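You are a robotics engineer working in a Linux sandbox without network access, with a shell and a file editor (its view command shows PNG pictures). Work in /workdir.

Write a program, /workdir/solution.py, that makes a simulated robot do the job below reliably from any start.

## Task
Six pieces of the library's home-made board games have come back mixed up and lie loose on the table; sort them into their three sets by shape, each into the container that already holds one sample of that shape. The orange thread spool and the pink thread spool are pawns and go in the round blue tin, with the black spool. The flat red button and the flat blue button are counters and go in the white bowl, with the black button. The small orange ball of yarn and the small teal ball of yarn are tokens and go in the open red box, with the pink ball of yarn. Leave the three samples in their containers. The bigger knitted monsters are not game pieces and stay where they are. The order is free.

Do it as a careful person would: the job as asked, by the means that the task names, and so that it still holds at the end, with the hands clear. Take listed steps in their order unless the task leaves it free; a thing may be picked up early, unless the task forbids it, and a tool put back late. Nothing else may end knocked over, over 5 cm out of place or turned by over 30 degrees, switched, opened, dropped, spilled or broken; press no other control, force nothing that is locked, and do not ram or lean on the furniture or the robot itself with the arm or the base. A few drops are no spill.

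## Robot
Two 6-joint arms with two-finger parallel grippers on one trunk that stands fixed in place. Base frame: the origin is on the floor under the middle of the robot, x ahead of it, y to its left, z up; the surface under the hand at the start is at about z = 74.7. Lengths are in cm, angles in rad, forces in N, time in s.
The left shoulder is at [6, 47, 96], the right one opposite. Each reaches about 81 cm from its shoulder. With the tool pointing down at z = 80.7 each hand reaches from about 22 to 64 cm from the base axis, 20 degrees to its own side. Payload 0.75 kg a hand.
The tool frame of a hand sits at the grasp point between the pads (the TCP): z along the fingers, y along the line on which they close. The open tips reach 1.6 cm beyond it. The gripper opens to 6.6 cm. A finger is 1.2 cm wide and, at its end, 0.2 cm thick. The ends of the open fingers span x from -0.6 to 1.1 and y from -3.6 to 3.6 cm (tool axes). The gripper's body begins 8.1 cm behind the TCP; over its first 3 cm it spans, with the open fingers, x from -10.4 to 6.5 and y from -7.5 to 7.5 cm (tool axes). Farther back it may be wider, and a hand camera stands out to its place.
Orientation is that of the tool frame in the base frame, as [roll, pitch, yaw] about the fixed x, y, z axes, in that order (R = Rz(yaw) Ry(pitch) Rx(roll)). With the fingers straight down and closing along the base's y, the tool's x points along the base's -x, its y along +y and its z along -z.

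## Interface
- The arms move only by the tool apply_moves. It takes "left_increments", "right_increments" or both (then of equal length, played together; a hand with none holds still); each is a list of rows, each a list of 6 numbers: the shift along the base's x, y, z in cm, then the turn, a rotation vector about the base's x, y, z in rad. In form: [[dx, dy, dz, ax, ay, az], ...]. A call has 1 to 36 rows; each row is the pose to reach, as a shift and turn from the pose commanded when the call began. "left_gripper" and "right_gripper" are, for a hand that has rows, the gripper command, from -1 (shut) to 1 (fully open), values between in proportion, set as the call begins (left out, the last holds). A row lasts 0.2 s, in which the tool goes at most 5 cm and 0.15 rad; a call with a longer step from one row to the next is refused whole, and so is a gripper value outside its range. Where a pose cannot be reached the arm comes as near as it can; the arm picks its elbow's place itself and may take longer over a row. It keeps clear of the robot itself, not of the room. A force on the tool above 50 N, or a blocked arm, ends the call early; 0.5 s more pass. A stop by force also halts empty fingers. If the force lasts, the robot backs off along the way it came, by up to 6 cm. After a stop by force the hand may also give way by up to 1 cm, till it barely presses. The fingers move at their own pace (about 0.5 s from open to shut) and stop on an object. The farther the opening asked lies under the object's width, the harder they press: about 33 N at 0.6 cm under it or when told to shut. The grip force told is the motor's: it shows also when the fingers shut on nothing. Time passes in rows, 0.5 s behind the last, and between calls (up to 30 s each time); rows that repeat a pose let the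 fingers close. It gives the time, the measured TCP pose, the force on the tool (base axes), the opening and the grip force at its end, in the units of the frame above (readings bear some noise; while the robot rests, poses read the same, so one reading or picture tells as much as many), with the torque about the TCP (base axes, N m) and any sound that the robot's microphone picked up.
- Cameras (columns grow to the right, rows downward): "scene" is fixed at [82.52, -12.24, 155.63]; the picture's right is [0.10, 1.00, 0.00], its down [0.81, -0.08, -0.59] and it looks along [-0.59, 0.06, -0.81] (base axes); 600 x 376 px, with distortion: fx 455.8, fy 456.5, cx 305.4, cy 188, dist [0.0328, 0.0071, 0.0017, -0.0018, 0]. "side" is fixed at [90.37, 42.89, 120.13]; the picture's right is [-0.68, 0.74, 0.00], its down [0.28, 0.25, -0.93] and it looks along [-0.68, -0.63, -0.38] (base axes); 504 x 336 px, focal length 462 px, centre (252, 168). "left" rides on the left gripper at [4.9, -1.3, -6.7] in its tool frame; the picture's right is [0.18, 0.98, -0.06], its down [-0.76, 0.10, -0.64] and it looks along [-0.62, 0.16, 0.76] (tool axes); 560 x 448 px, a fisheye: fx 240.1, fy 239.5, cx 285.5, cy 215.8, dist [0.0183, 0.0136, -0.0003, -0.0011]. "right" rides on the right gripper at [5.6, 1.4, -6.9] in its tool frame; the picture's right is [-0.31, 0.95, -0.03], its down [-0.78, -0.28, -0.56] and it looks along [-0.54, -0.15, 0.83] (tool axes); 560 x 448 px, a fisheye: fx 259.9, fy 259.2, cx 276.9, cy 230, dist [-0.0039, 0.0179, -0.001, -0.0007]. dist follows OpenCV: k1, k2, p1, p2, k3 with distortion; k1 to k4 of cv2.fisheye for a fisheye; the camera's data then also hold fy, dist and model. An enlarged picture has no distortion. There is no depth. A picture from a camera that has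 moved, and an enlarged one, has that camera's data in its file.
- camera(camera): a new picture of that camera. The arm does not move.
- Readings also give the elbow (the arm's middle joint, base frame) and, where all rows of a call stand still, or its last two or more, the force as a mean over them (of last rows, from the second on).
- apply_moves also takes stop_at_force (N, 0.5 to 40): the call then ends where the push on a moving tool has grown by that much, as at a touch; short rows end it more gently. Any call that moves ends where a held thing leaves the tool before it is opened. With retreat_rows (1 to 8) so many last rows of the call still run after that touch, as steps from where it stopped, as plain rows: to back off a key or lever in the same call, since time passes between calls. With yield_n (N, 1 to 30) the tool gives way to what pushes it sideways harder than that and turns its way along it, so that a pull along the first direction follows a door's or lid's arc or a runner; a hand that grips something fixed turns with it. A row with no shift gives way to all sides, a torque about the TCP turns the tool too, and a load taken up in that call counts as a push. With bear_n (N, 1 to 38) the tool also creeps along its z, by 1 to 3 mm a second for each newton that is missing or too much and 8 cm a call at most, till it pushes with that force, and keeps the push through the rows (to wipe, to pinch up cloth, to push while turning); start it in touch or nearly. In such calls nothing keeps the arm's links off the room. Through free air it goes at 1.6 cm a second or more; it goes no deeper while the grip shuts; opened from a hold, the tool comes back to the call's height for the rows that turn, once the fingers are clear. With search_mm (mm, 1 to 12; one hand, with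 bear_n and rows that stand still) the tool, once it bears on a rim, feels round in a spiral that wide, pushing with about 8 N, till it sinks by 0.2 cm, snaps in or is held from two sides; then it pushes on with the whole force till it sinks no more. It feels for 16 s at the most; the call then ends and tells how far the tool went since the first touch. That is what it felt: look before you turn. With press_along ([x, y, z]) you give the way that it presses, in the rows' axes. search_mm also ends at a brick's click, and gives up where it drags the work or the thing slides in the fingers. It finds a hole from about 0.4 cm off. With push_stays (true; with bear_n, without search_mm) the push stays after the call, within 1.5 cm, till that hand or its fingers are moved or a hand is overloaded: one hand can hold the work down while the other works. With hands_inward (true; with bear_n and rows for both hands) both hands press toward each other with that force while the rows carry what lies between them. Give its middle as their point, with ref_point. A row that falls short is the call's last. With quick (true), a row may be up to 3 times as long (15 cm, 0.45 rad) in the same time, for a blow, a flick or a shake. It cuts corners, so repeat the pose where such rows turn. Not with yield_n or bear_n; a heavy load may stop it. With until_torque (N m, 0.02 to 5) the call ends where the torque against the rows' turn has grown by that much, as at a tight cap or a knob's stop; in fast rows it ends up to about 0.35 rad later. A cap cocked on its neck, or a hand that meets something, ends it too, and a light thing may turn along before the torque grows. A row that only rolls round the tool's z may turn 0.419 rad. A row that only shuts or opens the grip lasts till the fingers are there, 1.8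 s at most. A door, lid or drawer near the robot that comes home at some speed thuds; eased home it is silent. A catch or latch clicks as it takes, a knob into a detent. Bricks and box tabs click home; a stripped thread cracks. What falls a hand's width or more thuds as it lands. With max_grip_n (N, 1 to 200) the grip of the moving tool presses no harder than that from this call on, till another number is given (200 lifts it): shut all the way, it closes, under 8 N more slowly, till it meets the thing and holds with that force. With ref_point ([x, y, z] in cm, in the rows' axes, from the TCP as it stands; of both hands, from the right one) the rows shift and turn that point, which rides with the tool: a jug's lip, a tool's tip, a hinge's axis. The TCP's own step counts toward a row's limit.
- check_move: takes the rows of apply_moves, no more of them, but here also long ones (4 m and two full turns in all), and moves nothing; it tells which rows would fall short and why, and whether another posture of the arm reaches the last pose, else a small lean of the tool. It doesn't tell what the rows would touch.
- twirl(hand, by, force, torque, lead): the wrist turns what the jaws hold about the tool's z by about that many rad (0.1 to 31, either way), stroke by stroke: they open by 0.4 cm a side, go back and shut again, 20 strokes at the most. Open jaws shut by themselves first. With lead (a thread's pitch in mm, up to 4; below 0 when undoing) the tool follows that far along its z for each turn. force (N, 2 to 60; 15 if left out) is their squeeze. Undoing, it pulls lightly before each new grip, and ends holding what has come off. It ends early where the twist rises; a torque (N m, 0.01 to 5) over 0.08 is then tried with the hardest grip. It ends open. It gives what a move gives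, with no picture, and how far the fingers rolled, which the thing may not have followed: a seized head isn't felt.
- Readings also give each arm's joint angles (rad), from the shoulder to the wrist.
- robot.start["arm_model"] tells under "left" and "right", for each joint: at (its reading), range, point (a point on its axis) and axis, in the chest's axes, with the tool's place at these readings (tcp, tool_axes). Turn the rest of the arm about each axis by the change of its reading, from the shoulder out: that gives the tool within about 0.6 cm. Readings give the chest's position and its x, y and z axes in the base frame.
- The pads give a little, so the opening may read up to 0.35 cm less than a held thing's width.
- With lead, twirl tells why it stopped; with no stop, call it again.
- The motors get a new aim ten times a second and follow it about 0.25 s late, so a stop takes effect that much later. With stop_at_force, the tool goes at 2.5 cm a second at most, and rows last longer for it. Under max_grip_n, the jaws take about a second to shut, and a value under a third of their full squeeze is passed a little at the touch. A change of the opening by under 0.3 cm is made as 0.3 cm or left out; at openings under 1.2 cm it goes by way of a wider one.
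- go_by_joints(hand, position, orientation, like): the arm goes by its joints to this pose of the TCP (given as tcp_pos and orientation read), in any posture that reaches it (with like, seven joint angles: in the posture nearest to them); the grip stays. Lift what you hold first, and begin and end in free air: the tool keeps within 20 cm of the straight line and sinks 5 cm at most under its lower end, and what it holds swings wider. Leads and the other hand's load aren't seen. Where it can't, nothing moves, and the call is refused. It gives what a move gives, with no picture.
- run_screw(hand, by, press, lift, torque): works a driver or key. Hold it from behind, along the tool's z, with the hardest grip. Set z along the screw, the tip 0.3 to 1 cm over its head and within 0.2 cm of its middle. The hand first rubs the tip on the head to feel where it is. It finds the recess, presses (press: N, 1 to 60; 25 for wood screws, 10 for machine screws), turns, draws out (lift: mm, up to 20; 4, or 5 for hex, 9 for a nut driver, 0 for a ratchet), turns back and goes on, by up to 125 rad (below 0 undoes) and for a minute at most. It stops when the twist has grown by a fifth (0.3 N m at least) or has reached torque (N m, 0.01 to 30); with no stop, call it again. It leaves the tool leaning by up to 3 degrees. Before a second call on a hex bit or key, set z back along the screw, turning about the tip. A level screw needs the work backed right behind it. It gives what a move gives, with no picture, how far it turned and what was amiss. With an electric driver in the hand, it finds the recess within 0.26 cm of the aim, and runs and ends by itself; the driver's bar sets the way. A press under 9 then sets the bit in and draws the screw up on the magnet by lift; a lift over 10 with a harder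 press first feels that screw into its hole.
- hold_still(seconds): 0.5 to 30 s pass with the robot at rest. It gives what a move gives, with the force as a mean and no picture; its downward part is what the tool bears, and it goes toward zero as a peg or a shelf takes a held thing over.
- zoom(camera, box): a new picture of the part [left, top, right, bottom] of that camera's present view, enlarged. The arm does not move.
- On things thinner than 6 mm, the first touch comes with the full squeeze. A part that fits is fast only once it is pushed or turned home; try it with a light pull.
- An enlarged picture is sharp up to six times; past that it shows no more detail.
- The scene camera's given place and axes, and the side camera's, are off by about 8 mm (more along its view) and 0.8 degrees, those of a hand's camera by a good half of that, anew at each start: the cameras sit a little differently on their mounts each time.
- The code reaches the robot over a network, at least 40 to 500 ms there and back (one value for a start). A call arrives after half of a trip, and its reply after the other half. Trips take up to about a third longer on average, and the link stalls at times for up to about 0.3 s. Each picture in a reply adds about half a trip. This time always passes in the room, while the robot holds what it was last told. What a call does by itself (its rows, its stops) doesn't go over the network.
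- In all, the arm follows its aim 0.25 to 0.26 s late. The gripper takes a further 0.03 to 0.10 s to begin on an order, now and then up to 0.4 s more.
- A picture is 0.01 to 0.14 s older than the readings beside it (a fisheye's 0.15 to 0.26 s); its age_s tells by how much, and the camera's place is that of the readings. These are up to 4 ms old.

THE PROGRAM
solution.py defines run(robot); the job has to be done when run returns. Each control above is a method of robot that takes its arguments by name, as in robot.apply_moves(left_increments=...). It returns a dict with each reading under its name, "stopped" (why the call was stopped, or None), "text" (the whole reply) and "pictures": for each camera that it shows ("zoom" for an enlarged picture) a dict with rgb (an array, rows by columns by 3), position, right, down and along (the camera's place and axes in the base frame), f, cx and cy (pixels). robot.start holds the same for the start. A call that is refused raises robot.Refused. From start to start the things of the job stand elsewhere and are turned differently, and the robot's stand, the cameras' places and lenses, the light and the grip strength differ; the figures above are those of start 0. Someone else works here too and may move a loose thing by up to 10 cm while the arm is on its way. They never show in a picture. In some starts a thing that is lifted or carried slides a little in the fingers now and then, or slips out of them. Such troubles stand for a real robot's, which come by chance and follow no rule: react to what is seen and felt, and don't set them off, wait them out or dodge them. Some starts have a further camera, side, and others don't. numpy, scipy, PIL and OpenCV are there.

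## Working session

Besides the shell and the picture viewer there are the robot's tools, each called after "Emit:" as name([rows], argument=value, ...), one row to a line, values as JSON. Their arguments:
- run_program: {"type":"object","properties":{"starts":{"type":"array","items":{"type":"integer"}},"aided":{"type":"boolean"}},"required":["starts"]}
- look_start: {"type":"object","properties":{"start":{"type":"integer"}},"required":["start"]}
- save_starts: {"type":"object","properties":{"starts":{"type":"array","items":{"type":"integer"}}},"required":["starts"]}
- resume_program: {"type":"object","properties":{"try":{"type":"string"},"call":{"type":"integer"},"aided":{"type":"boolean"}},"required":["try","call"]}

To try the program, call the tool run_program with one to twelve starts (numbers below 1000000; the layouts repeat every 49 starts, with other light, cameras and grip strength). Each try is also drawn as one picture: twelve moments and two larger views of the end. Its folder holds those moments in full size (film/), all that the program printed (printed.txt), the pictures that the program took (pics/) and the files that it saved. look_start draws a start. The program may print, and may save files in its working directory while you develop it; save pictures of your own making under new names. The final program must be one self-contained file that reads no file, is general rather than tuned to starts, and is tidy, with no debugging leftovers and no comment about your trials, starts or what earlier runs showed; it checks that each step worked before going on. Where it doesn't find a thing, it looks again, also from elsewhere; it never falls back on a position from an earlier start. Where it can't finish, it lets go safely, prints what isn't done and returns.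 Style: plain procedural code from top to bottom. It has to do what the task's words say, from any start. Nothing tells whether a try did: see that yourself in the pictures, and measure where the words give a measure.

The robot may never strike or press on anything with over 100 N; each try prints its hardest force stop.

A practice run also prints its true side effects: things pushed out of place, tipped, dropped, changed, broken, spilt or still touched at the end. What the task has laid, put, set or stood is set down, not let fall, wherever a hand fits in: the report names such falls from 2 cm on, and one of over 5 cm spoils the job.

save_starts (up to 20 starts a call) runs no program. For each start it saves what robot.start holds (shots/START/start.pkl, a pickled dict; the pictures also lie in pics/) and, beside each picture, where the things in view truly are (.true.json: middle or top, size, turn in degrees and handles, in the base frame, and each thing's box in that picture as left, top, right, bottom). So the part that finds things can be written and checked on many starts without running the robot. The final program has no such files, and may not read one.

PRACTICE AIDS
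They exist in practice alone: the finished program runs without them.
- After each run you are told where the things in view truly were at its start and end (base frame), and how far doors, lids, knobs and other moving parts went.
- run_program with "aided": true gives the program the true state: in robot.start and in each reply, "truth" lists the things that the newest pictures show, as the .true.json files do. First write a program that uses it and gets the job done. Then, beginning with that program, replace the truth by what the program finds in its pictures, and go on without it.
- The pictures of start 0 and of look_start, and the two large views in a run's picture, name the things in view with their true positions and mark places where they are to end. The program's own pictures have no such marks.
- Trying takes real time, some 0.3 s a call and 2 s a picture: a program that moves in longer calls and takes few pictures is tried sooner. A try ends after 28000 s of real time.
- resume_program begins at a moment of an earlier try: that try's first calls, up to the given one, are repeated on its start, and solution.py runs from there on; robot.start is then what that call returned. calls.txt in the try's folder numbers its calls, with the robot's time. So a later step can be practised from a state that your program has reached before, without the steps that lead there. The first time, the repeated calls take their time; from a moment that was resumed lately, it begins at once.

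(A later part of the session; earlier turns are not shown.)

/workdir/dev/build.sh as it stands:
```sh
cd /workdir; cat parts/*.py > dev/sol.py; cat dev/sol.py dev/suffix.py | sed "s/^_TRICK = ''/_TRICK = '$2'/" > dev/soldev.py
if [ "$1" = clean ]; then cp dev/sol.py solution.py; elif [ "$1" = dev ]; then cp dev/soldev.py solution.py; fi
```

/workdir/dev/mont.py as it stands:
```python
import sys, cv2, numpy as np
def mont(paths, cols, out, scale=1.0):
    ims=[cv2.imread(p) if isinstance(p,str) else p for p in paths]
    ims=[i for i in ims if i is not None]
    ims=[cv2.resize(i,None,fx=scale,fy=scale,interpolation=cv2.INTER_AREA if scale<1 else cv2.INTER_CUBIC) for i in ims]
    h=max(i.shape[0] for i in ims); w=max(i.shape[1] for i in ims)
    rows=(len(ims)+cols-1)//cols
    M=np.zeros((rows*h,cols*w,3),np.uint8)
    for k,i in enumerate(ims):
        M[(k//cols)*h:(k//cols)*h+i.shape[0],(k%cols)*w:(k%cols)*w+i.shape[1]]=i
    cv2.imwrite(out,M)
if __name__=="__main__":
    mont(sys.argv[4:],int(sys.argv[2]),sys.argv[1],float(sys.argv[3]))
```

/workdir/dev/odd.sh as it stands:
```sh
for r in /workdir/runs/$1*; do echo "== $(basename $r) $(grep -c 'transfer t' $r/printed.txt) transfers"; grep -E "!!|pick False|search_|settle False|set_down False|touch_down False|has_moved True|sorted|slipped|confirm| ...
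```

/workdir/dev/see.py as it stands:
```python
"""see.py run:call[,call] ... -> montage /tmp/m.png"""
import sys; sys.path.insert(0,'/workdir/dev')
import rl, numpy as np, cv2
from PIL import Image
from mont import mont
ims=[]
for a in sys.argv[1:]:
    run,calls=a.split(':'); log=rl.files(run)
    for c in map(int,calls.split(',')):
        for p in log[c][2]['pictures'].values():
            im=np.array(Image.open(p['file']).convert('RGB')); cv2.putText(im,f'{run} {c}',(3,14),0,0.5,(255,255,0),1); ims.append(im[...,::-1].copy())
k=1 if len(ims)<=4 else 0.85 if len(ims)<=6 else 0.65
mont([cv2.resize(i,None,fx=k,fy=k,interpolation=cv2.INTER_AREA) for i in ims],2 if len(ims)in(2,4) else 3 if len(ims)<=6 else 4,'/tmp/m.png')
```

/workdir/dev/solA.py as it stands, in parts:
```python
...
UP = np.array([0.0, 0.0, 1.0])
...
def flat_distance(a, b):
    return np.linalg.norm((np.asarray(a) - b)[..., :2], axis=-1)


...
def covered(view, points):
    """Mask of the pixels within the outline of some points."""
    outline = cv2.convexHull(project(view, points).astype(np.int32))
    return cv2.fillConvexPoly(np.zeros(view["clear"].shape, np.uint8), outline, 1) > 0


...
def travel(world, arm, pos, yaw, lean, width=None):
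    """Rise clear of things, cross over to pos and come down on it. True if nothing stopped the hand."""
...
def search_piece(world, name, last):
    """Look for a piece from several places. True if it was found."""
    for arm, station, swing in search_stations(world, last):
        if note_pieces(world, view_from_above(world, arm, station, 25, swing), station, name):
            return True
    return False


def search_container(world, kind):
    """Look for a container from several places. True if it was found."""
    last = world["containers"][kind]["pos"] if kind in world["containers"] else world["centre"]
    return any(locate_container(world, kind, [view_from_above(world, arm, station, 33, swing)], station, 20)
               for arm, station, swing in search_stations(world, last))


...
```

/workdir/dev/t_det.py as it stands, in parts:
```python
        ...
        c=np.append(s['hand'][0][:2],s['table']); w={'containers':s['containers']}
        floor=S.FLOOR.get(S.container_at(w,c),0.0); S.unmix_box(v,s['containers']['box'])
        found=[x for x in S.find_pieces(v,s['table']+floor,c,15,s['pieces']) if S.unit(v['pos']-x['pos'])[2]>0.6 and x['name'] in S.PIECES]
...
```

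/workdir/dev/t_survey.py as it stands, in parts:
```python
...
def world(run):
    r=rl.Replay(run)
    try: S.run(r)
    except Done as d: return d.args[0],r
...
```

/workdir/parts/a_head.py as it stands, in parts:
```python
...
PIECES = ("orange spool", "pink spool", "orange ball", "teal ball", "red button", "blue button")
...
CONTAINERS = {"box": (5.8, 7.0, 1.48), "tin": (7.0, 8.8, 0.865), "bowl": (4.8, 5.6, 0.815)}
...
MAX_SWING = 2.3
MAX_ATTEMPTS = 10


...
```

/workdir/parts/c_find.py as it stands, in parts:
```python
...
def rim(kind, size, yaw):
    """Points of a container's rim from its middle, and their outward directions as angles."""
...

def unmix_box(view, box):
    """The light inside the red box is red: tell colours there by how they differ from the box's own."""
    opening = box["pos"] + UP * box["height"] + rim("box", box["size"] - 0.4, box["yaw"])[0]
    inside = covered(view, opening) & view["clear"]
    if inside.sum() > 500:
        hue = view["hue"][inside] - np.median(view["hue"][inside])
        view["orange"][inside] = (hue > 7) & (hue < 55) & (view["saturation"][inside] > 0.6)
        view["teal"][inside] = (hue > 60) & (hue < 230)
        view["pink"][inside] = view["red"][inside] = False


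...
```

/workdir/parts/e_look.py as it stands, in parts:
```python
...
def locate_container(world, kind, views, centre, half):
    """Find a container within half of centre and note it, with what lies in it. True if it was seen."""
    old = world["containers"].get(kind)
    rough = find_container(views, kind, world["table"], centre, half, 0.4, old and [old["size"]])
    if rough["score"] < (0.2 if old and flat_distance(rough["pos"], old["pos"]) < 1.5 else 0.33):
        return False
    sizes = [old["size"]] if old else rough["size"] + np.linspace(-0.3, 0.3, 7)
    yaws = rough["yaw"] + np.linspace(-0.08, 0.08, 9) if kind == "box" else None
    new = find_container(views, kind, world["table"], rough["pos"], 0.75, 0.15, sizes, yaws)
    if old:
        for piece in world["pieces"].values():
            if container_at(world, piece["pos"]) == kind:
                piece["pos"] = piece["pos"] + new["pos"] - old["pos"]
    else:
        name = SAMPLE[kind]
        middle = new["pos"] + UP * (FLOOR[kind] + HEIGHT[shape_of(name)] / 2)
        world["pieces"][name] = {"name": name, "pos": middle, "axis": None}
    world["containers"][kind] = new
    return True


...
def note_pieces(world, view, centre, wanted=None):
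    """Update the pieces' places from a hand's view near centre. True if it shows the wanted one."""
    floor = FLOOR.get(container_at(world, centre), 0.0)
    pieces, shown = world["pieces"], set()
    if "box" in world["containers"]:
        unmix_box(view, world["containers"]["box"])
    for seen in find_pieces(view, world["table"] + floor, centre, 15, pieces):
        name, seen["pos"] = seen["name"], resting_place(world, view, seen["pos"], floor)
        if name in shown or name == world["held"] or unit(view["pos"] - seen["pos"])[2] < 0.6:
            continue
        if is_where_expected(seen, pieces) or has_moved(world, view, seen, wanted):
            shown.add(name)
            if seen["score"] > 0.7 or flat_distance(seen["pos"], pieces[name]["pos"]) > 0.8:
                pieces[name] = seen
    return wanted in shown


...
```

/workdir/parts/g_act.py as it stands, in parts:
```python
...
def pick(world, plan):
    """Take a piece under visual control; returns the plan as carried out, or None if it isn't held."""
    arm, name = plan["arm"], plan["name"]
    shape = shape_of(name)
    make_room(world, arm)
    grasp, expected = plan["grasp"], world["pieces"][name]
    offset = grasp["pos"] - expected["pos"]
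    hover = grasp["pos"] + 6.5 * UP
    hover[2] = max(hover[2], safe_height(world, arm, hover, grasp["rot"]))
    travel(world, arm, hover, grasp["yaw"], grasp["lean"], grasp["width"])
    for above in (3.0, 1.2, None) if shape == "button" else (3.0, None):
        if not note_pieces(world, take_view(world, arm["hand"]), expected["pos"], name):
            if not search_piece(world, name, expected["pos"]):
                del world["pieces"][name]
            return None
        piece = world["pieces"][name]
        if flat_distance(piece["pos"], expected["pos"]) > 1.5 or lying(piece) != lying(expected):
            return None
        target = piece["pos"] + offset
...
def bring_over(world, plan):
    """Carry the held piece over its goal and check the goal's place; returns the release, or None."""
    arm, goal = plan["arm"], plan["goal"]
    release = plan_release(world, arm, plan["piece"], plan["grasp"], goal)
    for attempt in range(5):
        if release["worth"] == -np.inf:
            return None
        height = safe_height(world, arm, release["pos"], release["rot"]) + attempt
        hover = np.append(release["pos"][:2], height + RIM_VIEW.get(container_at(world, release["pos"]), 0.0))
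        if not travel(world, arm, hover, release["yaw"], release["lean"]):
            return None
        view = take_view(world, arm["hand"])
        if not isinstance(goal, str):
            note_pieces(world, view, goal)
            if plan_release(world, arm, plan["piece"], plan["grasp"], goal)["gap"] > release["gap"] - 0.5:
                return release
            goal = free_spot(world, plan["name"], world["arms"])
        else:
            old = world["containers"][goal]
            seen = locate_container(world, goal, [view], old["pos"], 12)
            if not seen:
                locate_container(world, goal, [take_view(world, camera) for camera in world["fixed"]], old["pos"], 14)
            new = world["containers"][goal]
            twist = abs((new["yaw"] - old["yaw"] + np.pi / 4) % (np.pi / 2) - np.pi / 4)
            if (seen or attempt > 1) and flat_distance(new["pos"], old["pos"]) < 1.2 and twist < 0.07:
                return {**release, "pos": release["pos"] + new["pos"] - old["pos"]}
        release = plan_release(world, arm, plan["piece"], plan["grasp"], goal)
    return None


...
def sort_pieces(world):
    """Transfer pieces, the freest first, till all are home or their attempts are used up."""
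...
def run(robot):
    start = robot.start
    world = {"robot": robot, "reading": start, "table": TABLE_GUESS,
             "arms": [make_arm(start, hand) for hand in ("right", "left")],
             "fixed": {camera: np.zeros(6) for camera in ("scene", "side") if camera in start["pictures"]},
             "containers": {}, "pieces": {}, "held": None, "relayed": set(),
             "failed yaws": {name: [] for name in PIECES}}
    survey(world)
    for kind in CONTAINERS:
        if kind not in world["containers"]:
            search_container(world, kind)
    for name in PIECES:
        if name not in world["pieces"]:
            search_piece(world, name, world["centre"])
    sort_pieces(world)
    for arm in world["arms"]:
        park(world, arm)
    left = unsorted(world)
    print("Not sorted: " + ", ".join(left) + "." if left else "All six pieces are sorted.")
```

```bash
cd /workdir && cat dev/ed.py && python - <<'EOF'
def sub(f,a,b):
    s=open(f).read(); assert s.count(a)==1,(f,a,s.count(a)); open(f,'w').write(s.replace(a,b))
sub('parts/c_find.py','''def unmix_box(view, box):
    """The light inside the red box is red: tell colours there by how they differ from the box's own."""
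    opening = box["pos"] + UP * box["height"] + rim("box", box["size"] - 0.4, box["yaw"])[0]
    inside = covered(view, opening) & view["clear"]
    if inside.sum() > 500:
''','''def allow_for_light(view, container):
    """Correct the colour masks inside a container: the bowl's glare pales red, and the box tints all red."""
    kind = container["kind"]
    opening = container["pos"] + UP * container["height"] + rim(kind, container["size"] - 0.4, container["yaw"])[0]
    inside = covered(view, opening) & view["clear"]
    if kind == "bowl":
        view["red"] |= view["pink"] & inside
    elif kind == "box" and inside.sum() > 500:
''')
sub('parts/e_look.py','''    if "box" in world["containers"]:
        unmix_box(view, world["containers"]["box"])
''','''    for container in world["containers"].values():
        allow_for_light(view, container)
''')
sub('parts/e_look.py','''    if rough["score"] < (0.2 if old and flat_distance(rough["pos"], old["pos"]) < 1.5 else 0.33):
        return False
''','')
sub('parts/e_look.py','''0.75, 0.15, sizes, yaws)
''','''0.75, 0.15, sizes, yaws)
    if new["score"] < (0.27 if old and flat_distance(new["pos"], old["pos"]) < 1.5 else 0.42):
        return False
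''')
sub('parts/g_act.py','release["rot"]) + attempt\n','release["rot"]) + 2 * attempt\n')
EOF
grep -l unmix_box dev/*.py; sed -i "s/S.unmix_box(v,s\['containers'\]\['box'\])/[S.allow_for_light(v,c_) for c_ in s['containers'].values()]/" dev/t_det.py; sh dev/build.sh; python dev/t_det.py sol 009 012
```

```text
def sub(path, old, new):
    path='/workdir/'+path
    s=open(path).read(); assert s.count(old)==1, (path, old, s.count(old)); open(path,'w').write(s.replace(old,new))
def between(path, a, b, new):
    path='/workdir/'+path
    s=open(path).read(); assert s.count(a)==1,(a,s.count(a)); i=s.index(a); j=s.index(b,i) if b else len(s); open(path,'w').write(s[:i]+new+s[j:])
dev/sol.py
dev/solA.py
dev/solB.py
dev/sol_old.py
dev/soldev.py
dev/t_det.py
sol TP 696 spool TP 162 FP 40
 MISS [('09_10', 279, 'blue button'), ('09_11', 179, 'red button'), ('09_15', 169, 'red button'), ('09_17', 255, 'blue button'), ('09_18', 210, 'red button'), ('09_19', 202, 'red button'), ('09_9', 193, 'red button'), ('12_104', 198, 'red button'), ('12_108', 269, 'blue button'), ('12_111', 265, 'blue button'), ('12_112', 198, 'red button'), ('12_114', 190, 'red button'), ('12_115', 311, 'blue button'), ('12_117', 207, 'red button'), ('12_99', 210, 'red button')]
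 FP>0.72 or expected [('09_10', 169, 'blue button', False, 0.96, True), ('09_10', 252, 'blue button', False, 0.97, True), ('09_12', 151, 'orange ball', False, 0.73, True), ('09_17', 96, 'pink spool', True, 0.75, False), ('09_17', 232, 'blue button', False, 0.88, True), ('12_115', 288, 'blue button', False, 0.94, True), ('12_99', 188, 'orange ball', False, 0.77, False)]
```

```bash
cd /workdir && rm dev/solA.py dev/solB.py && sh dev/build.sh dev && python -c "
import random; random.seed(5); print([49*random.randrange(20,20000)+k for k in (1,2,4,5,6,7,9,11,12,15,18,20,22,25,28,32)])"
```

```text
[411111, 576634, 852016, 47535, 748579, 400827, 84240, 252802, 182733, 597913, 754128, 396871, 612326, 874038, 164717, 922506]
```

Emit:
run_program(starts=[411111,576634,852016,47535,748579,400827,84240,252802])

```text
start 411111: the program ran to its end; ended at 358 s after 199 calls; force stops 0; side effects: none; picture: runs/015_start411111/film.png
truly, at the start (base frame, cm): thread spool middle [36.7, 25.4, 77.3], turned 99.0 degrees; biscuit tin middle [51.2, 19.1, 78.3], turned -94.0 degrees; thread spool middle [33.6, -3.2, 77.3], turned 176.0 degrees; button middle [35.7, 0.8, 75.3], turned 25.0 degrees; bead bowl middle [51.9, 1.0, 77.3], turned -94.0 degrees; button middle [43.3, 8.0, 75.3], turned 105.0 degrees; yarn oddment middle [34.6, -10.0, 76.6]; gift box middle [48.7, -15.8, 79.8], turned -94.0 degrees; yarn oddment middle [36.6, 11.0, 76.6]; thread spool middle [51.2, 19.1, 77.6], turned -94.0 degrees; yarn oddment middle [48.7, -15.8, 76.8]; button middle [51.9, 1.0, 76.1], turned -94.0 degrees; row counter button middle [61.9, 25.7, 77.6], slid to -0.0 (shut 0.0, open 0.4)
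truly, at the end (base frame, cm): thread spool middle [55.4, 16.8, 77.6], turned 171.0 degrees; biscuit tin middle [51.3, 19.1, 78.3], turned -94.0 degrees; thread spool middle [48.0, 16.4, 77.6], turned 103.0 degrees; button middle [52.3, 0.7, 76.5], turned 36.0 degrees; bead bowl middle [51.9, 1.0, 77.3], turned -94.0 degrees; button middle [51.8, 1.0, 76.8], turned 110.0 degrees; yarn oddment middle [52.6, -16.2, 76.8]; gift box middle [48.7, -15.8, 79.8], turned -94.0 degrees; yarn oddment middle [49.0, -12.5, 76.9]; counter reset button middle [64.5, 52.6, 91.5], slid to -0.0 (shut 0.0, open 0.4); knitted eye middle [56.5, -53.0, 76.6], turned -94.0 degrees; knitted eye middle [56.2, -57.0, 76.6], turned -44.0 degrees; knitted eye middle [55.9, -61.0, 76.6], turned 6.0 degrees; knitted square middle [58.8, -43.1, 75.5], its own corners [[55.3, -37.5, 75.6], [55.3, -47.5, 75.4], [62.1, -48.6, 75.4], [62.2, -38.6, 75.4]], 100% lying open; eye tray middle [58.2, -57.1, 75.9], turned -94.0 degrees; knitted eye middle [60.5, -53.3, 76.5], turned 56.0 degrees
truly, parts that move: row counter button slides from 0 (shut) to 4 (open) mm: -0 at the start, -0 to -0 on the way, -0 at the end; counter reset button slides from 0 (shut) to 4 (open) mm: -0 at the start, -0 to -0 on the way, -0 at the end; knitting mill crank turns from 0 (shut) to 360 (open) degrees: 0 at the start, 0 to 0 on the way, 0 at the end; needle ring turns from 0 (shut) to 360 (open) degrees: 0 at the start, 0 to 0 on the way, 0 at the end

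start 576634: the program ran to its end; ended at 293 s after 198 calls; force stops 0; side effects: none; picture: runs/015_start576634/film.png
truly, at the start (base frame, cm): thread spool middle [36.6, 6.2, 76.4], turned 149.0 degrees; biscuit tin middle [51.8, 9.3, 77.6], turned -96.0 degrees; thread spool middle [37.9, -1.6, 76.4], turned 38.0 degrees; button middle [32.9, -31.8, 74.5], turned -18.0 degrees; bead bowl middle [51.9, -8.8, 76.5], turned -96.0 degrees; button middle [36.5, 3.1, 74.5], turned 84.0 degrees; yarn oddment middle [38.5, -22.0, 75.8]; gift box middle [48.1, -25.5, 78.9], turned -96.0 degrees; yarn oddment middle [37.7, -8.9, 75.8]; thread spool middle [51.8, 9.3, 76.7], turned -96.0 degrees; button middle [51.9, -8.8, 75.3], turned -96.0 degrees; yarn oddment middle [48.1, -25.5, 76.0]; eyeless monster topper middle [55.7, -38.5, 75.9], turned -54.0 degrees
truly, at the end (base frame, cm): thread spool middle [54.9, 6.4, 76.7], turned -175.0 degrees; biscuit tin middle [51.7, 9.3, 77.6], turned -96.0 degrees; thread spool middle [49.2, 11.7, 76.7], turned 49.0 degrees; button middle [52.0, -8.8, 75.6], turned -3.0 degrees; bead bowl middle [51.9, -8.8, 76.5], turned -96.0 degrees; button middle [52.0, -8.7, 76.0], turned 71.0 degrees; yarn oddment middle [51.8, -26.2, 76.0]; gift box middle [48.1, -25.5, 78.9], turned -96.0 degrees; yarn oddment middle [48.4, -22.1, 76.0]; counter reset button middle [66.1, 42.4, 90.7], slid to -0.0 (shut 0.0, open 0.4); eyeless monster topper middle [55.7, -38.5, 75.9], turned -54.0 degrees; yarn oddment middle [48.0, -25.7, 76.0]; knitted square middle [57.4, -53.1, 74.6], its own corners [[54.1, -47.4, 74.8], [53.7, -57.4, 74.6], [60.5, -58.7, 74.6], [60.9, -48.6, 74.6]], 100% lying open; knitted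 eye middle [54.7, -62.8, 75.6], turned -96.0 degrees; knitted eye middle [54.3, -66.9, 75.8], turned -46.0 degrees; knitted eye middle [58.9, -63.2, 75.8], turned 54.0 degrees
truly, parts that move: counter reset button slides from 0 (shut) to 4 (open) mm: -0 at the start, -0 to -0 on the way, -0 at the end; needle ring turns from 0 (shut) to 360 (open) degrees: 0 at the start, 0 to 0 on the way, 0 at the end; knitting mill crank turns from 0 (shut) to 360 (open) degrees: 0 at the start, 0 to 0 on the way, 0 at the end; row counter button slides from 0 (shut) to 4 (open) mm: -0 at the start, -0 to -0 on the way, -0 at the end

start 852016: the program ran to its end; ended at 268 s after 176 calls; force stops 0; side effects: none; picture: runs/015_start852016/film.png
truly, at the start (base frame, cm): thread spool middle [57.1, -34.9, 78.0], turned -4.0 degrees; biscuit tin middle [63.8, -52.8, 79.0], turned -130.0 degrees; thread spool middle [38.8, -57.9, 78.0], turned 155.0 degrees; button middle [27.8, -73.7, 76.0], turned 170.0 degrees; bead bowl middle [53.9, -67.9, 78.0], turned -130.0 degrees; button middle [48.0, -52.4, 76.0], turned 67.0 degrees; yarn oddment middle [42.0, -65.8, 77.3]; gift box middle [41.5, -79.7, 80.6], turned -130.0 degrees; yarn oddment middle [48.0, -60.8, 77.3]
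truly, at the end (base frame, cm): thread spool middle [67.8, -53.0, 78.3], turned 10.0 degrees; biscuit tin middle [63.8, -52.8, 79.0], turned -130.0 degrees; thread spool middle [60.2, -52.7, 78.3], turned 172.0 degrees; button middle [53.9, -68.1, 77.1], turned -170.0 degrees; bead bowl middle [53.9, -67.9, 78.0], turned -130.0 degrees; button middle [54.2, -67.8, 77.5], turned -7.0 degrees; yarn oddment middle [44.2, -82.1, 77.6]; gift box middle [41.5, -79.7, 80.6], turned -130.0 degrees; yarn oddment middle [38.6, -82.8, 77.5]; thread spool middle [63.8, -52.8, 78.3], turned -130.0 degrees; yarn oddment middle [41.5, -79.7, 77.5]
truly, parts that move: row counter button slides from 0 (shut) to 4 (open) mm: -0 at the start, -0 to -0 on the way, -0 at the end; knitting mill crank turns from 0 (shut) to 360 (open) degrees: 0 at the start, 0 to 0 on the way, 0 at the end; needle ring turns from 0 (shut) to 360 (open) degrees: 0 at the start, 0 to 0 on the way, 0 at the end

start 47535: the program ran to its end; ended at 366 s after 239 calls; force stops 0; side effects: none; picture: runs/015_start47535/film.png
truly, at the start (base frame, cm): thread spool middle [37.0, 31.2, 76.3], turned -174.0 degrees; biscuit tin middle [50.4, 24.1, 77.3], turned -88.0 degrees; thread spool middle [43.5, 0.1, 76.3], turned 170.0 degrees; button middle [39.7, -18.6, 74.3], turned -162.0 degrees; bead bowl middle [53.1, 6.2, 76.2], turned -88.0 degrees; button middle [39.2, 6.9, 74.3], turned -157.0 degrees; yarn oddment middle [40.7, -8.6, 75.6]; gift box middle [51.7, -10.9, 78.6], turned -88.0 degrees; yarn oddment middle [36.6, 14.2, 75.6]; thread spool middle [50.4, 24.1, 76.6], turned -88.0 degrees; yarn oddment middle [51.7, -10.9, 75.7]; button middle [53.1, 6.2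, 75.0], turned -88.0 degrees; three-eyed monster topper middle [65.4, -16.6, 76.2], turned -70.0 degrees; eyeless monster topper middle [63.4, -25.4, 75.7], turned -76.0 degrees; row counter button middle [71.2, 28.4, 76.5], slid to -0.0 (shut 0.0, open 0.4); yarn strand middle [71.6, 21.4, 74.2]
truly, at the end (base frame, cm): thread spool middle [54.3, 24.2, 76.6], turned 148.0 degrees; biscuit tin middle [50.4, 24.1, 77.3], turned -88.0 degrees; thread spool middle [49.1, 20.5, 76.6], turned 118.0 degrees; button middle [53.4, 5.8, 75.7], turned -94.0 degrees; bead bowl middle [53.1, 6.2, 76.2], turned -88.0 degrees; button middle [53.0, 6.3, 75.4], turned -148.0 degrees; yarn oddment middle [55.5, -10.9, 75.7]; gift box middle [51.7, -10.9, 78.6], turned -88.0 degrees; yarn oddment middle [51.3, -7.5, 75.8]; counter reset button middle [60.0, 58.9, 90.4], slid to -0.0 (shut 0.0, open 0.4); knitting mill crank middle [68.0, 49.9, 90.9], turned to 0.0 degrees (shut 0.0, open 360.0); knitted eye middle [58.6, -49.2, 75.5], turned -57.0 degrees; knitted eye middle [60.6, -52.3, 75.4], turned -7.0 degrees; thread spool middle [50.4, 24.1, 76.6], turned -88.0 degrees; knitted eye middle [62.0, -46.9, 75.5], turned 93.0 degrees; needle ring middle [67.6, 61.3, 89.2], turned to 0.0 degrees (shut 0.0, open 360.0)
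truly, parts that move: row counter button slides from 0 (shut) to 4 (open) mm: -0 at the start, -0 to -0 on the way, -0 at the end; counter reset button slides from 0 (shut) to 4 (open) mm: -0 at the start, -0 to -0 on the way, -0 at the end; knitting mill crank turns from 0 (shut) to 360 (open) degrees: 0 at the start, 0 to 0 on the way, 0 at the end; needle ring turns from 0 (shut) to 360 (open) degrees: 0 at the start, 0 to 0 on the way, 0 at the end

start 748579: the program ran to its end; ended at 310 s after 201 calls; force stops 0; side effects: none; picture: runs/015_start748579/film.png
truly, at the start (base frame, cm): thread spool middle [38.5, 16.5, 77.6], turned -113.0 degrees; biscuit tin middle [53.6, 20.5, 78.7], turned -92.0 degrees; thread spool middle [36.3, 6.5, 77.6], turned -87.0 degrees; button middle [38.0, -4.1, 75.5], turned -142.0 degrees; bead bowl middle [55.0, 2.4, 77.5], turned -92.0 degrees; button middle [35.6, 12.4, 75.5], turned 178.0 degrees; yarn oddment middle [45.2, 0.9, 76.8]; gift box middle [52.5, -14.5, 80.1], turned -92.0 degrees; yarn oddment middle [43.7, 7.8, 76.8]; thread spool middle [53.6, 20.5, 77.9], turned -92.0 degrees; yarn oddment middle [52.5, -14.5, 77.0]; button middle [55.0, 2.4, 76.3], turned -92.0 degrees; row counter button middle [65.5, 23.2, 77.8], slid to -0.0 (shut 0.0, open 0.4); eyeless monster topper middle [59.4, -26.8, 76.9], turned -111.0 degrees; row counter middle [66.5, 23.3, 76.4], turned -82.0 degrees; three-eyed monster topper middle [68.6, -15.6, 77.4], turned -67.0 degrees
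truly, at the end (base frame, cm): thread spool middle [57.4, 18.3, 77.9], turned -78.0 degrees; biscuit tin middle [53.6, 20.4, 78.7], turned -92.0 degrees; thread spool middle [51.3, 16.8, 77.9], turned -153.0 degrees; button middle [55.7, 1.6, 76.6], turned -130.0 degrees; bead bowl middle [55.0, 2.4, 77.5], turned -92.0 degrees; button middle [54.2, 3.7, 76.5], turned -178.0 degrees; yarn oddment middle [56.0, -14.6, 77.0]; gift box middle [52.5, -14.5, 80.1], turned -92.0 degrees; yarn oddment middle [52.6, -10.9, 77.0]; knitted eye middle [56.9, -55.0, 76.8], turned -59.0 degrees; knitted eye middle [55.6, -58.7, 76.7], turned -9.0 degrees; knitted eye middle [58.2, -51.2, 76.8], turned -109.0 degrees; eye tray middle [58.7, -55.6, 76.1], turned -109.0 degrees; knitted eye middle [60.5, -56.2, 76.8], turned 91.0 degrees; knitted eye middle [59.2, -60.0, 76.7], turned 141.0 degrees; knitted eye middle [61.8, -52.5, 76.7], turned 41.0 degrees
truly, parts that move: row counter button slides from 0 (shut) to 4 (open) mm: -0 at the start, -0 to -0 on the way, -0 at the end; knitting mill crank turns from 0 (shut) to 360 (open) degrees: 0 at the start, 0 to 0 on the way, 0 at the end; needle ring turns from 0 (shut) to 360 (open) degrees: 0 at the start, 0 to 0 on the way, 0 at the end

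start 400827: the program ran to its end; ended at 335 s after 222 calls; force stops 0; side effects: none; picture: runs/015_start400827/film.png
truly, at the start (base frame, cm): thread spool middle [38.5, 12.7, 76.0], turned -161.0 degrees; biscuit tin middle [54.5, 11.7, 77.3], turned -91.0 degrees; thread spool middle [37.2, -9.0, 76.0], turned 60.0 degrees; button middle [40.1, -15.0, 74.2], turned 34.0 degrees; bead bowl middle [56.1, -6.3, 76.2], turned -91.0 degrees; button middle [39.5, 1.3, 74.2], turned 52.0 degrees; yarn oddment middle [45.8, -8.8, 75.5]; gift box middle [53.7, -23.2, 78.9], turned -91.0 degrees; yarn oddment middle [45.0, -0.9, 75.5]; thread spool middle [54.5, 11.7, 76.3], turned -91.0 degrees; yarn oddment middle [53.7, -23.2, 75.7]
truly, at the end (base frame, cm): thread spool middle [57.8, 9.9, 76.3], turned -94.0 degrees; biscuit tin middle [54.5, 11.7, 77.3], turned -91.0 degrees; thread spool middle [51.4, 9.3, 76.3], turned 1.0 degrees; button middle [56.2, -6.2, 75.3], turned 79.0 degrees; bead bowl middle [56.1, -6.3, 76.2], turned -91.0 degrees; button middle [56.0, -6.8, 75.7], turned 44.0 degrees; yarn oddment middle [58.0, -23.3, 75.7]; gift box middle [53.7, -23.2, 78.9], turned -91.0 degrees; yarn oddment middle [53.5, -19.7, 75.7]; counter reset button middle [66.1, 45.9, 90.4], slid to -0.0 (shut 0.0, open 0.4); knitted eye middle [59.7, -58.9, 75.4], turned -89.0 degrees; yarn oddment middle [53.7, -23.2, 75.7]; knitted eye middle [59.8, -63.1, 75.4], turned -39.0 degrees; knitted eye middle [63.5, -58.8, 75.4], turned 61.0 degrees; knitted square middle [65.2, -50.0, 74.3], its own corners [[61.4, -44.6, 74.5], [61.8, -54.6, 74.3], [68.7, -55.3, 74.3], [68.3, -45.3, 74.3]], 100% lying open; eyeless monster topper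 middle [66.1, -40.5, 75.6], turned -69.0 degrees
truly, parts that move: counter reset button slides from 0 (shut) to 4 (open) mm: -0 at the start, -0 to -0 on the way, -0 at the end; needle ring turns from 0 (shut) to 360 (open) degrees: 0 at the start, 0 to 0 on the way, 0 at the end; knitting mill crank turns from 0 (shut) to 360 (open) degrees: 0 at the start, 0 to 0 on the way, 0 at the end; row counter button slides from 0 (shut) to 4 (open) mm: -0 at the start, -0 to -0 on the way, -0 at the end

start 84240: the program ran to its end; ended at 337 s after 192 calls; force stops 0; side effects: none; picture: runs/015_start84240/film.png
truly, at the start (base frame, cm): thread spool middle [36.2, 11.8, 77.0], turned 70.0 degrees; biscuit tin middle [48.6, 13.2, 78.2], turned -92.0 degrees; thread spool middle [31.9, -7.5, 77.0], turned 122.0 degrees; button middle [33.1, -22.7, 75.0], turned -66.0 degrees; bead bowl middle [49.9, -4.8, 77.0], turned -92.0 degrees; button middle [35.1, -0.3, 75.0], turned 178.0 degrees; yarn oddment middle [31.9, -13.9, 76.3]; gift box middle [47.2, -21.7, 79.5], turned -92.0 degrees; yarn oddment middle [31.9, -0.9, 76.3]; thread spool middle [48.6, 13.2, 77.3], turned -92.0 degrees; yarn oddment middle [47.2, -21.7, 76.5]; button middle [49.9, -4.8, 75.8], turned -92.0 degrees
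truly, at the end (base frame, cm): thread spool middle [51.4, 10.2, 77.3], turned 45.0 degrees; biscuit tin middle [48.6, 13.2, 78.2], turned -92.0 degrees; thread spool middle [50.4, 16.9, 77.3], turned -112.0 degrees; button middle [49.5, -5.0, 76.1], turned -50.0 degrees; bead bowl middle [49.9, -4.8, 77.0], turned -92.0 degrees; button middle [49.8, -4.7, 76.5], turned 167.0 degrees; yarn oddment middle [51.0, -21.9, 76.5]; gift box middle [47.2, -21.7, 79.5], turned -92.0 degrees; yarn oddment middle [46.7, -18.3, 76.5]; counter reset button middle [60.8, 47.2, 91.2], slid to -0.0 (shut 0.0, open 0.4); knitted eye middle [52.9, -58.9, 76.2], turned -83.0 degrees; knitted eye middle [53.4, -62.8, 76.3], turned -33.0 degrees; knitted square middle [58.2, -48.7, 75.2], its own corners [[54.5, -43.2, 75.3], [54.8, -53.2, 75.1], [61.7, -54.0, 75.1], [61.4, -44.0, 75.1]], 100% lying open; knitted eye middle [57.1, -58.3, 76.2], turned 67.0 degrees; needle ring middle [68.6, 48.9, 90.0], turned to 0.0 degrees (shut 0.0, open 360.0); knitting mill crank middle [68.1, 37.6, 91.6], turned to 0.0 degrees (shut 0.0, open 360.0)
truly, parts that move: needle ring turns from 0 (shut) to 360 (open) degrees: 0 at the start, 0 to 0 on the way, 0 at the end; knitting mill crank turns from 0 (shut) to 360 (open) degrees: 0 at the start, 0 to 0 on the way, 0 at the end; row counter button slides from 0 (shut) to 4 (open) mm: -0 at the start, -0 to -0 on the way, -0 at the end; counter reset button slides from 0 (shut) to 4 (open) mm: -0 at the start, -0 to -0 on the way, -0 at the end

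start 252802: the program ran to its end; ended at 239 s after 166 calls; force stops 0; side effects: none; picture: runs/015_start252802/film.png
truly, at the start (base frame, cm): thread spool middle [57.4, -42.9, 77.9], turned 110.0 degrees; biscuit tin middle [62.1, -56.5, 79.3], turned -134.0 degrees; thread spool middle [40.1, -54.9, 77.9], turned -6.0 degrees; button middle [25.1, -71.8, 76.0], turned 38.0 degrees; bead bowl middle [51.1, -70.9, 78.0], turned -134.0 degrees; button middle [50.0, -45.0, 76.0], turned -55.0 degrees; yarn oddment middle [31.6, -72.9, 77.3]; gift box middle [38.0, -81.9, 80.3], turned -134.0 degrees; yarn oddment middle [37.0, -60.1, 77.3]; thread spool middle [62.1, -56.5, 78.3], turned -134.0 degrees
truly, at the end (base frame, cm): thread spool middle [66.2, -57.6, 78.3], turned 129.0 degrees; biscuit tin middle [62.1, -56.5, 79.3], turned -134.0 degrees; thread spool middle [58.4, -55.6, 78.3], turned -51.0 degrees; button middle [51.4, -71.2, 77.1], turned 57.0 degrees; bead bowl middle [51.1, -70.9, 78.0], turned -134.0 degrees; button middle [51.1, -70.8, 77.5], turned -85.0 degrees; yarn oddment middle [41.0, -84.5, 77.4]; gift box middle [38.0, -81.9, 80.3], turned -134.0 degrees; yarn oddment middle [35.2, -84.2, 77.4]; thread spool middle [62.1, -56.5, 78.3], turned -134.0 degrees; yarn oddment middle [38.0, -81.9, 77.4]
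truly, parts that move: knitting mill crank turns from 0 (shut) to 360 (open) degrees: 0 at the start, 0 to 0 on the way, 0 at the end; row counter button slides from 0 (shut) to 4 (open) mm: -0 at the start, -0 to -0 on the way, -0 at the end; counter reset button slides from 0 (shut) to 4 (open) mm: -0 at the start, -0 to -0 on the way, -0 at the end
```

```bash
cd /workdir && sh dev/odd.sh 015
```

```text
== 015_start252802 6 transfers
  #97 has_moved True red button [ 28.04 -70.76  75.9 ] 0.93 None
All six pieces are sorted.
== 015_start400827 7 transfers
  #164 has_moved True red button [ 42.38 -21.28  73.94] 1.00 None
  #164 pick False width 4.67 at [ 39.82 -15.35  76.45]
All six pieces are sorted.
== 015_start411111 6 transfers
All six pieces are sorted.
== 015_start47535 7 transfers
All six pieces are sorted.
== 015_start576634 6 transfers
All six pieces are sorted.
== 015_start748579 6 transfers
All six pieces are sorted.
== 015_start84240 6 transfers
All six pieces are sorted.
== 015_start852016 7 transfers
#146 search_piece blue button [ 47.95 -52.14  75.85]
  #150 has_moved True blue button [ 51.75 -43.96  75.85] 0.83 None
  #150 search_piece True
  #150 pick False width 6.55 at [ 46.1  -53.07  92.23]
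All six pieces are sorted.
```

```bash
cd /workdir && python - <<'EOF'
import pickle,glob,collections
c=collections.Counter(); t=collections.Counter()
for f in glob.glob('runs/0*/log.pkl'):
    for n,k,r in pickle.load(open(f,'rb')):
        if r.get('stopped'): c[str(r['stopped'])[:70]]+=1
        if 'out of reach' in r.get('text',''): t[bool(r.get('stopped'))]+=1
print(c,t)
EOF
grep -n "note_pieces.*button" runs/015_start748579/printed.txt | tail -6
```

```text
57:  #154 note_pieces red button[38.08 -3.77 75.66] 0.92
62:  #173 note_pieces red button[55.66  1.92 76.41] 0.87
66:  #176 note_pieces blue button[35.63 12.59 75.66] 0.89
67:  #178 note_pieces blue button[35.64 12.62 75.66] 0.98
68:  #180 note_pieces blue button[35.6  12.64 75.66] 0.95
73:  #199 note_pieces blue button[54.42  3.81 76.41] 0.98Traceback (most recent call last):
  File "<stdin>", line 4, in <module>
ValueError: too many values to unpack (expected 3)
```

```bash
cd /workdir && python - <<'EOF'
import pickle,glob,collections
c=collections.Counter(); t=collections.Counter()
for f in glob.glob('runs/00[89]*/log.pkl')+glob.glob('runs/01*/log.pkl'):
    for n,k,r in pickle.load(open(f,'rb')):
        if r.get('stopped'): c[str(r['stopped'])[:70]]+=1
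        if 'out of reach' in r.get('text',''): t[bool(r.get('stopped'))]+=1
print(c,t)
EOF
python dev/see.py 015_start748579:173,199 015_start852016:146,150
```

```text
Counter({'slip': 24, 'stopped in row 2 (right hand): the force on the tool passed its limit ': 1}) Counter({False: 21, True: 1})
```

View /tmp/m.png

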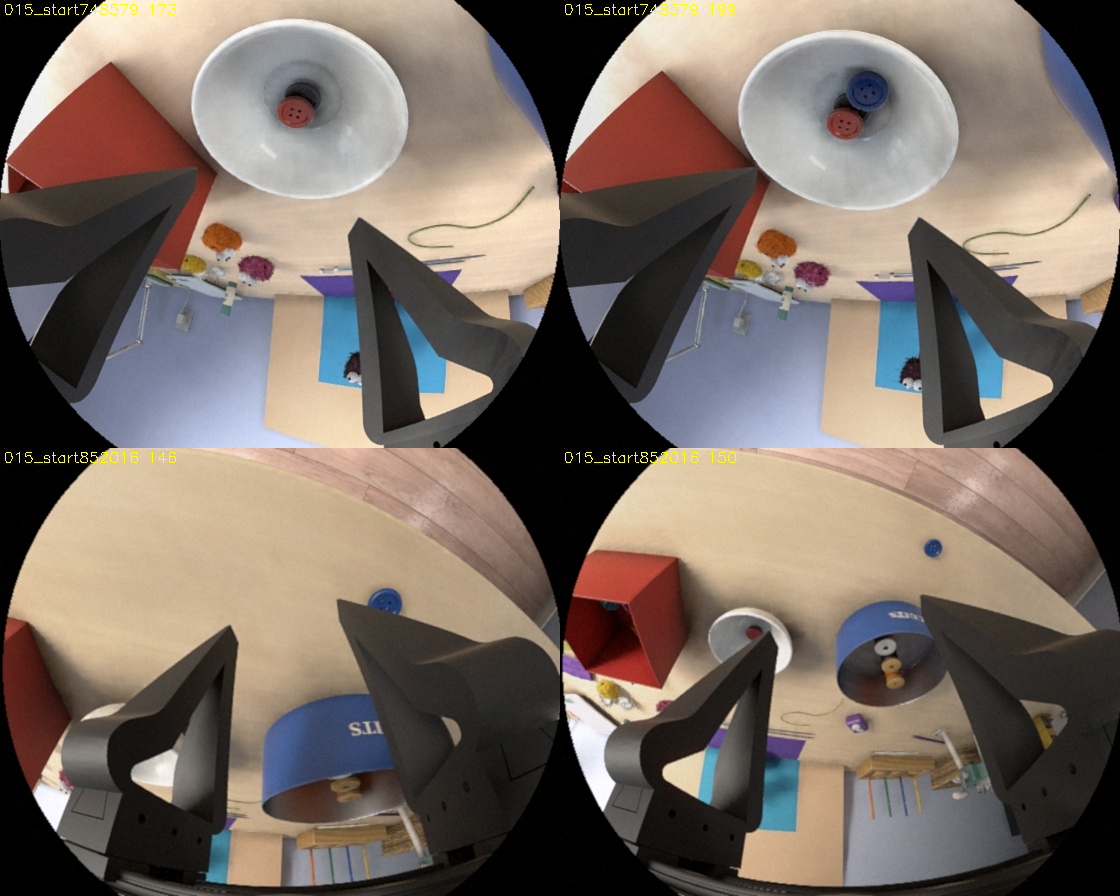

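```bash
cd /workdir && python - <<'EOF'
import sys; sys.path.insert(0,'dev')
from ed import *
sub('parts/g_act.py','''    travel(world, arm, hover, grasp["yaw"], grasp["lean"], grasp["width"])
''','''    if not travel(world, arm, hover, grasp["yaw"], grasp["lean"], grasp["width"]):
        return None
''')
sub('parts/g_act.py','''    for kind in CONTAINERS:
        if kind not in world["containers"]:
            search_container(world, kind)
    for name in PIECES:
        if name not in world["pieces"]:
            search_piece(world, name, world["centre"])
    sort_pieces(world)
''','''    for _ in range(ROUNDS):
        for kind in CONTAINERS:
            if kind not in world["containers"]:
                search_container(world, kind)
        for name in PIECES:
            if name not in world["pieces"]:
                search_piece(world, name, world["centre"])
        sort_pieces(world)
''')
sub('parts/a_head.py','MAX_ATTEMPTS = 10\n','MAX_ATTEMPTS = 6\nROUNDS = 2\n')
EOF
sh dev/build.sh dev
```

```text
(no output)
```

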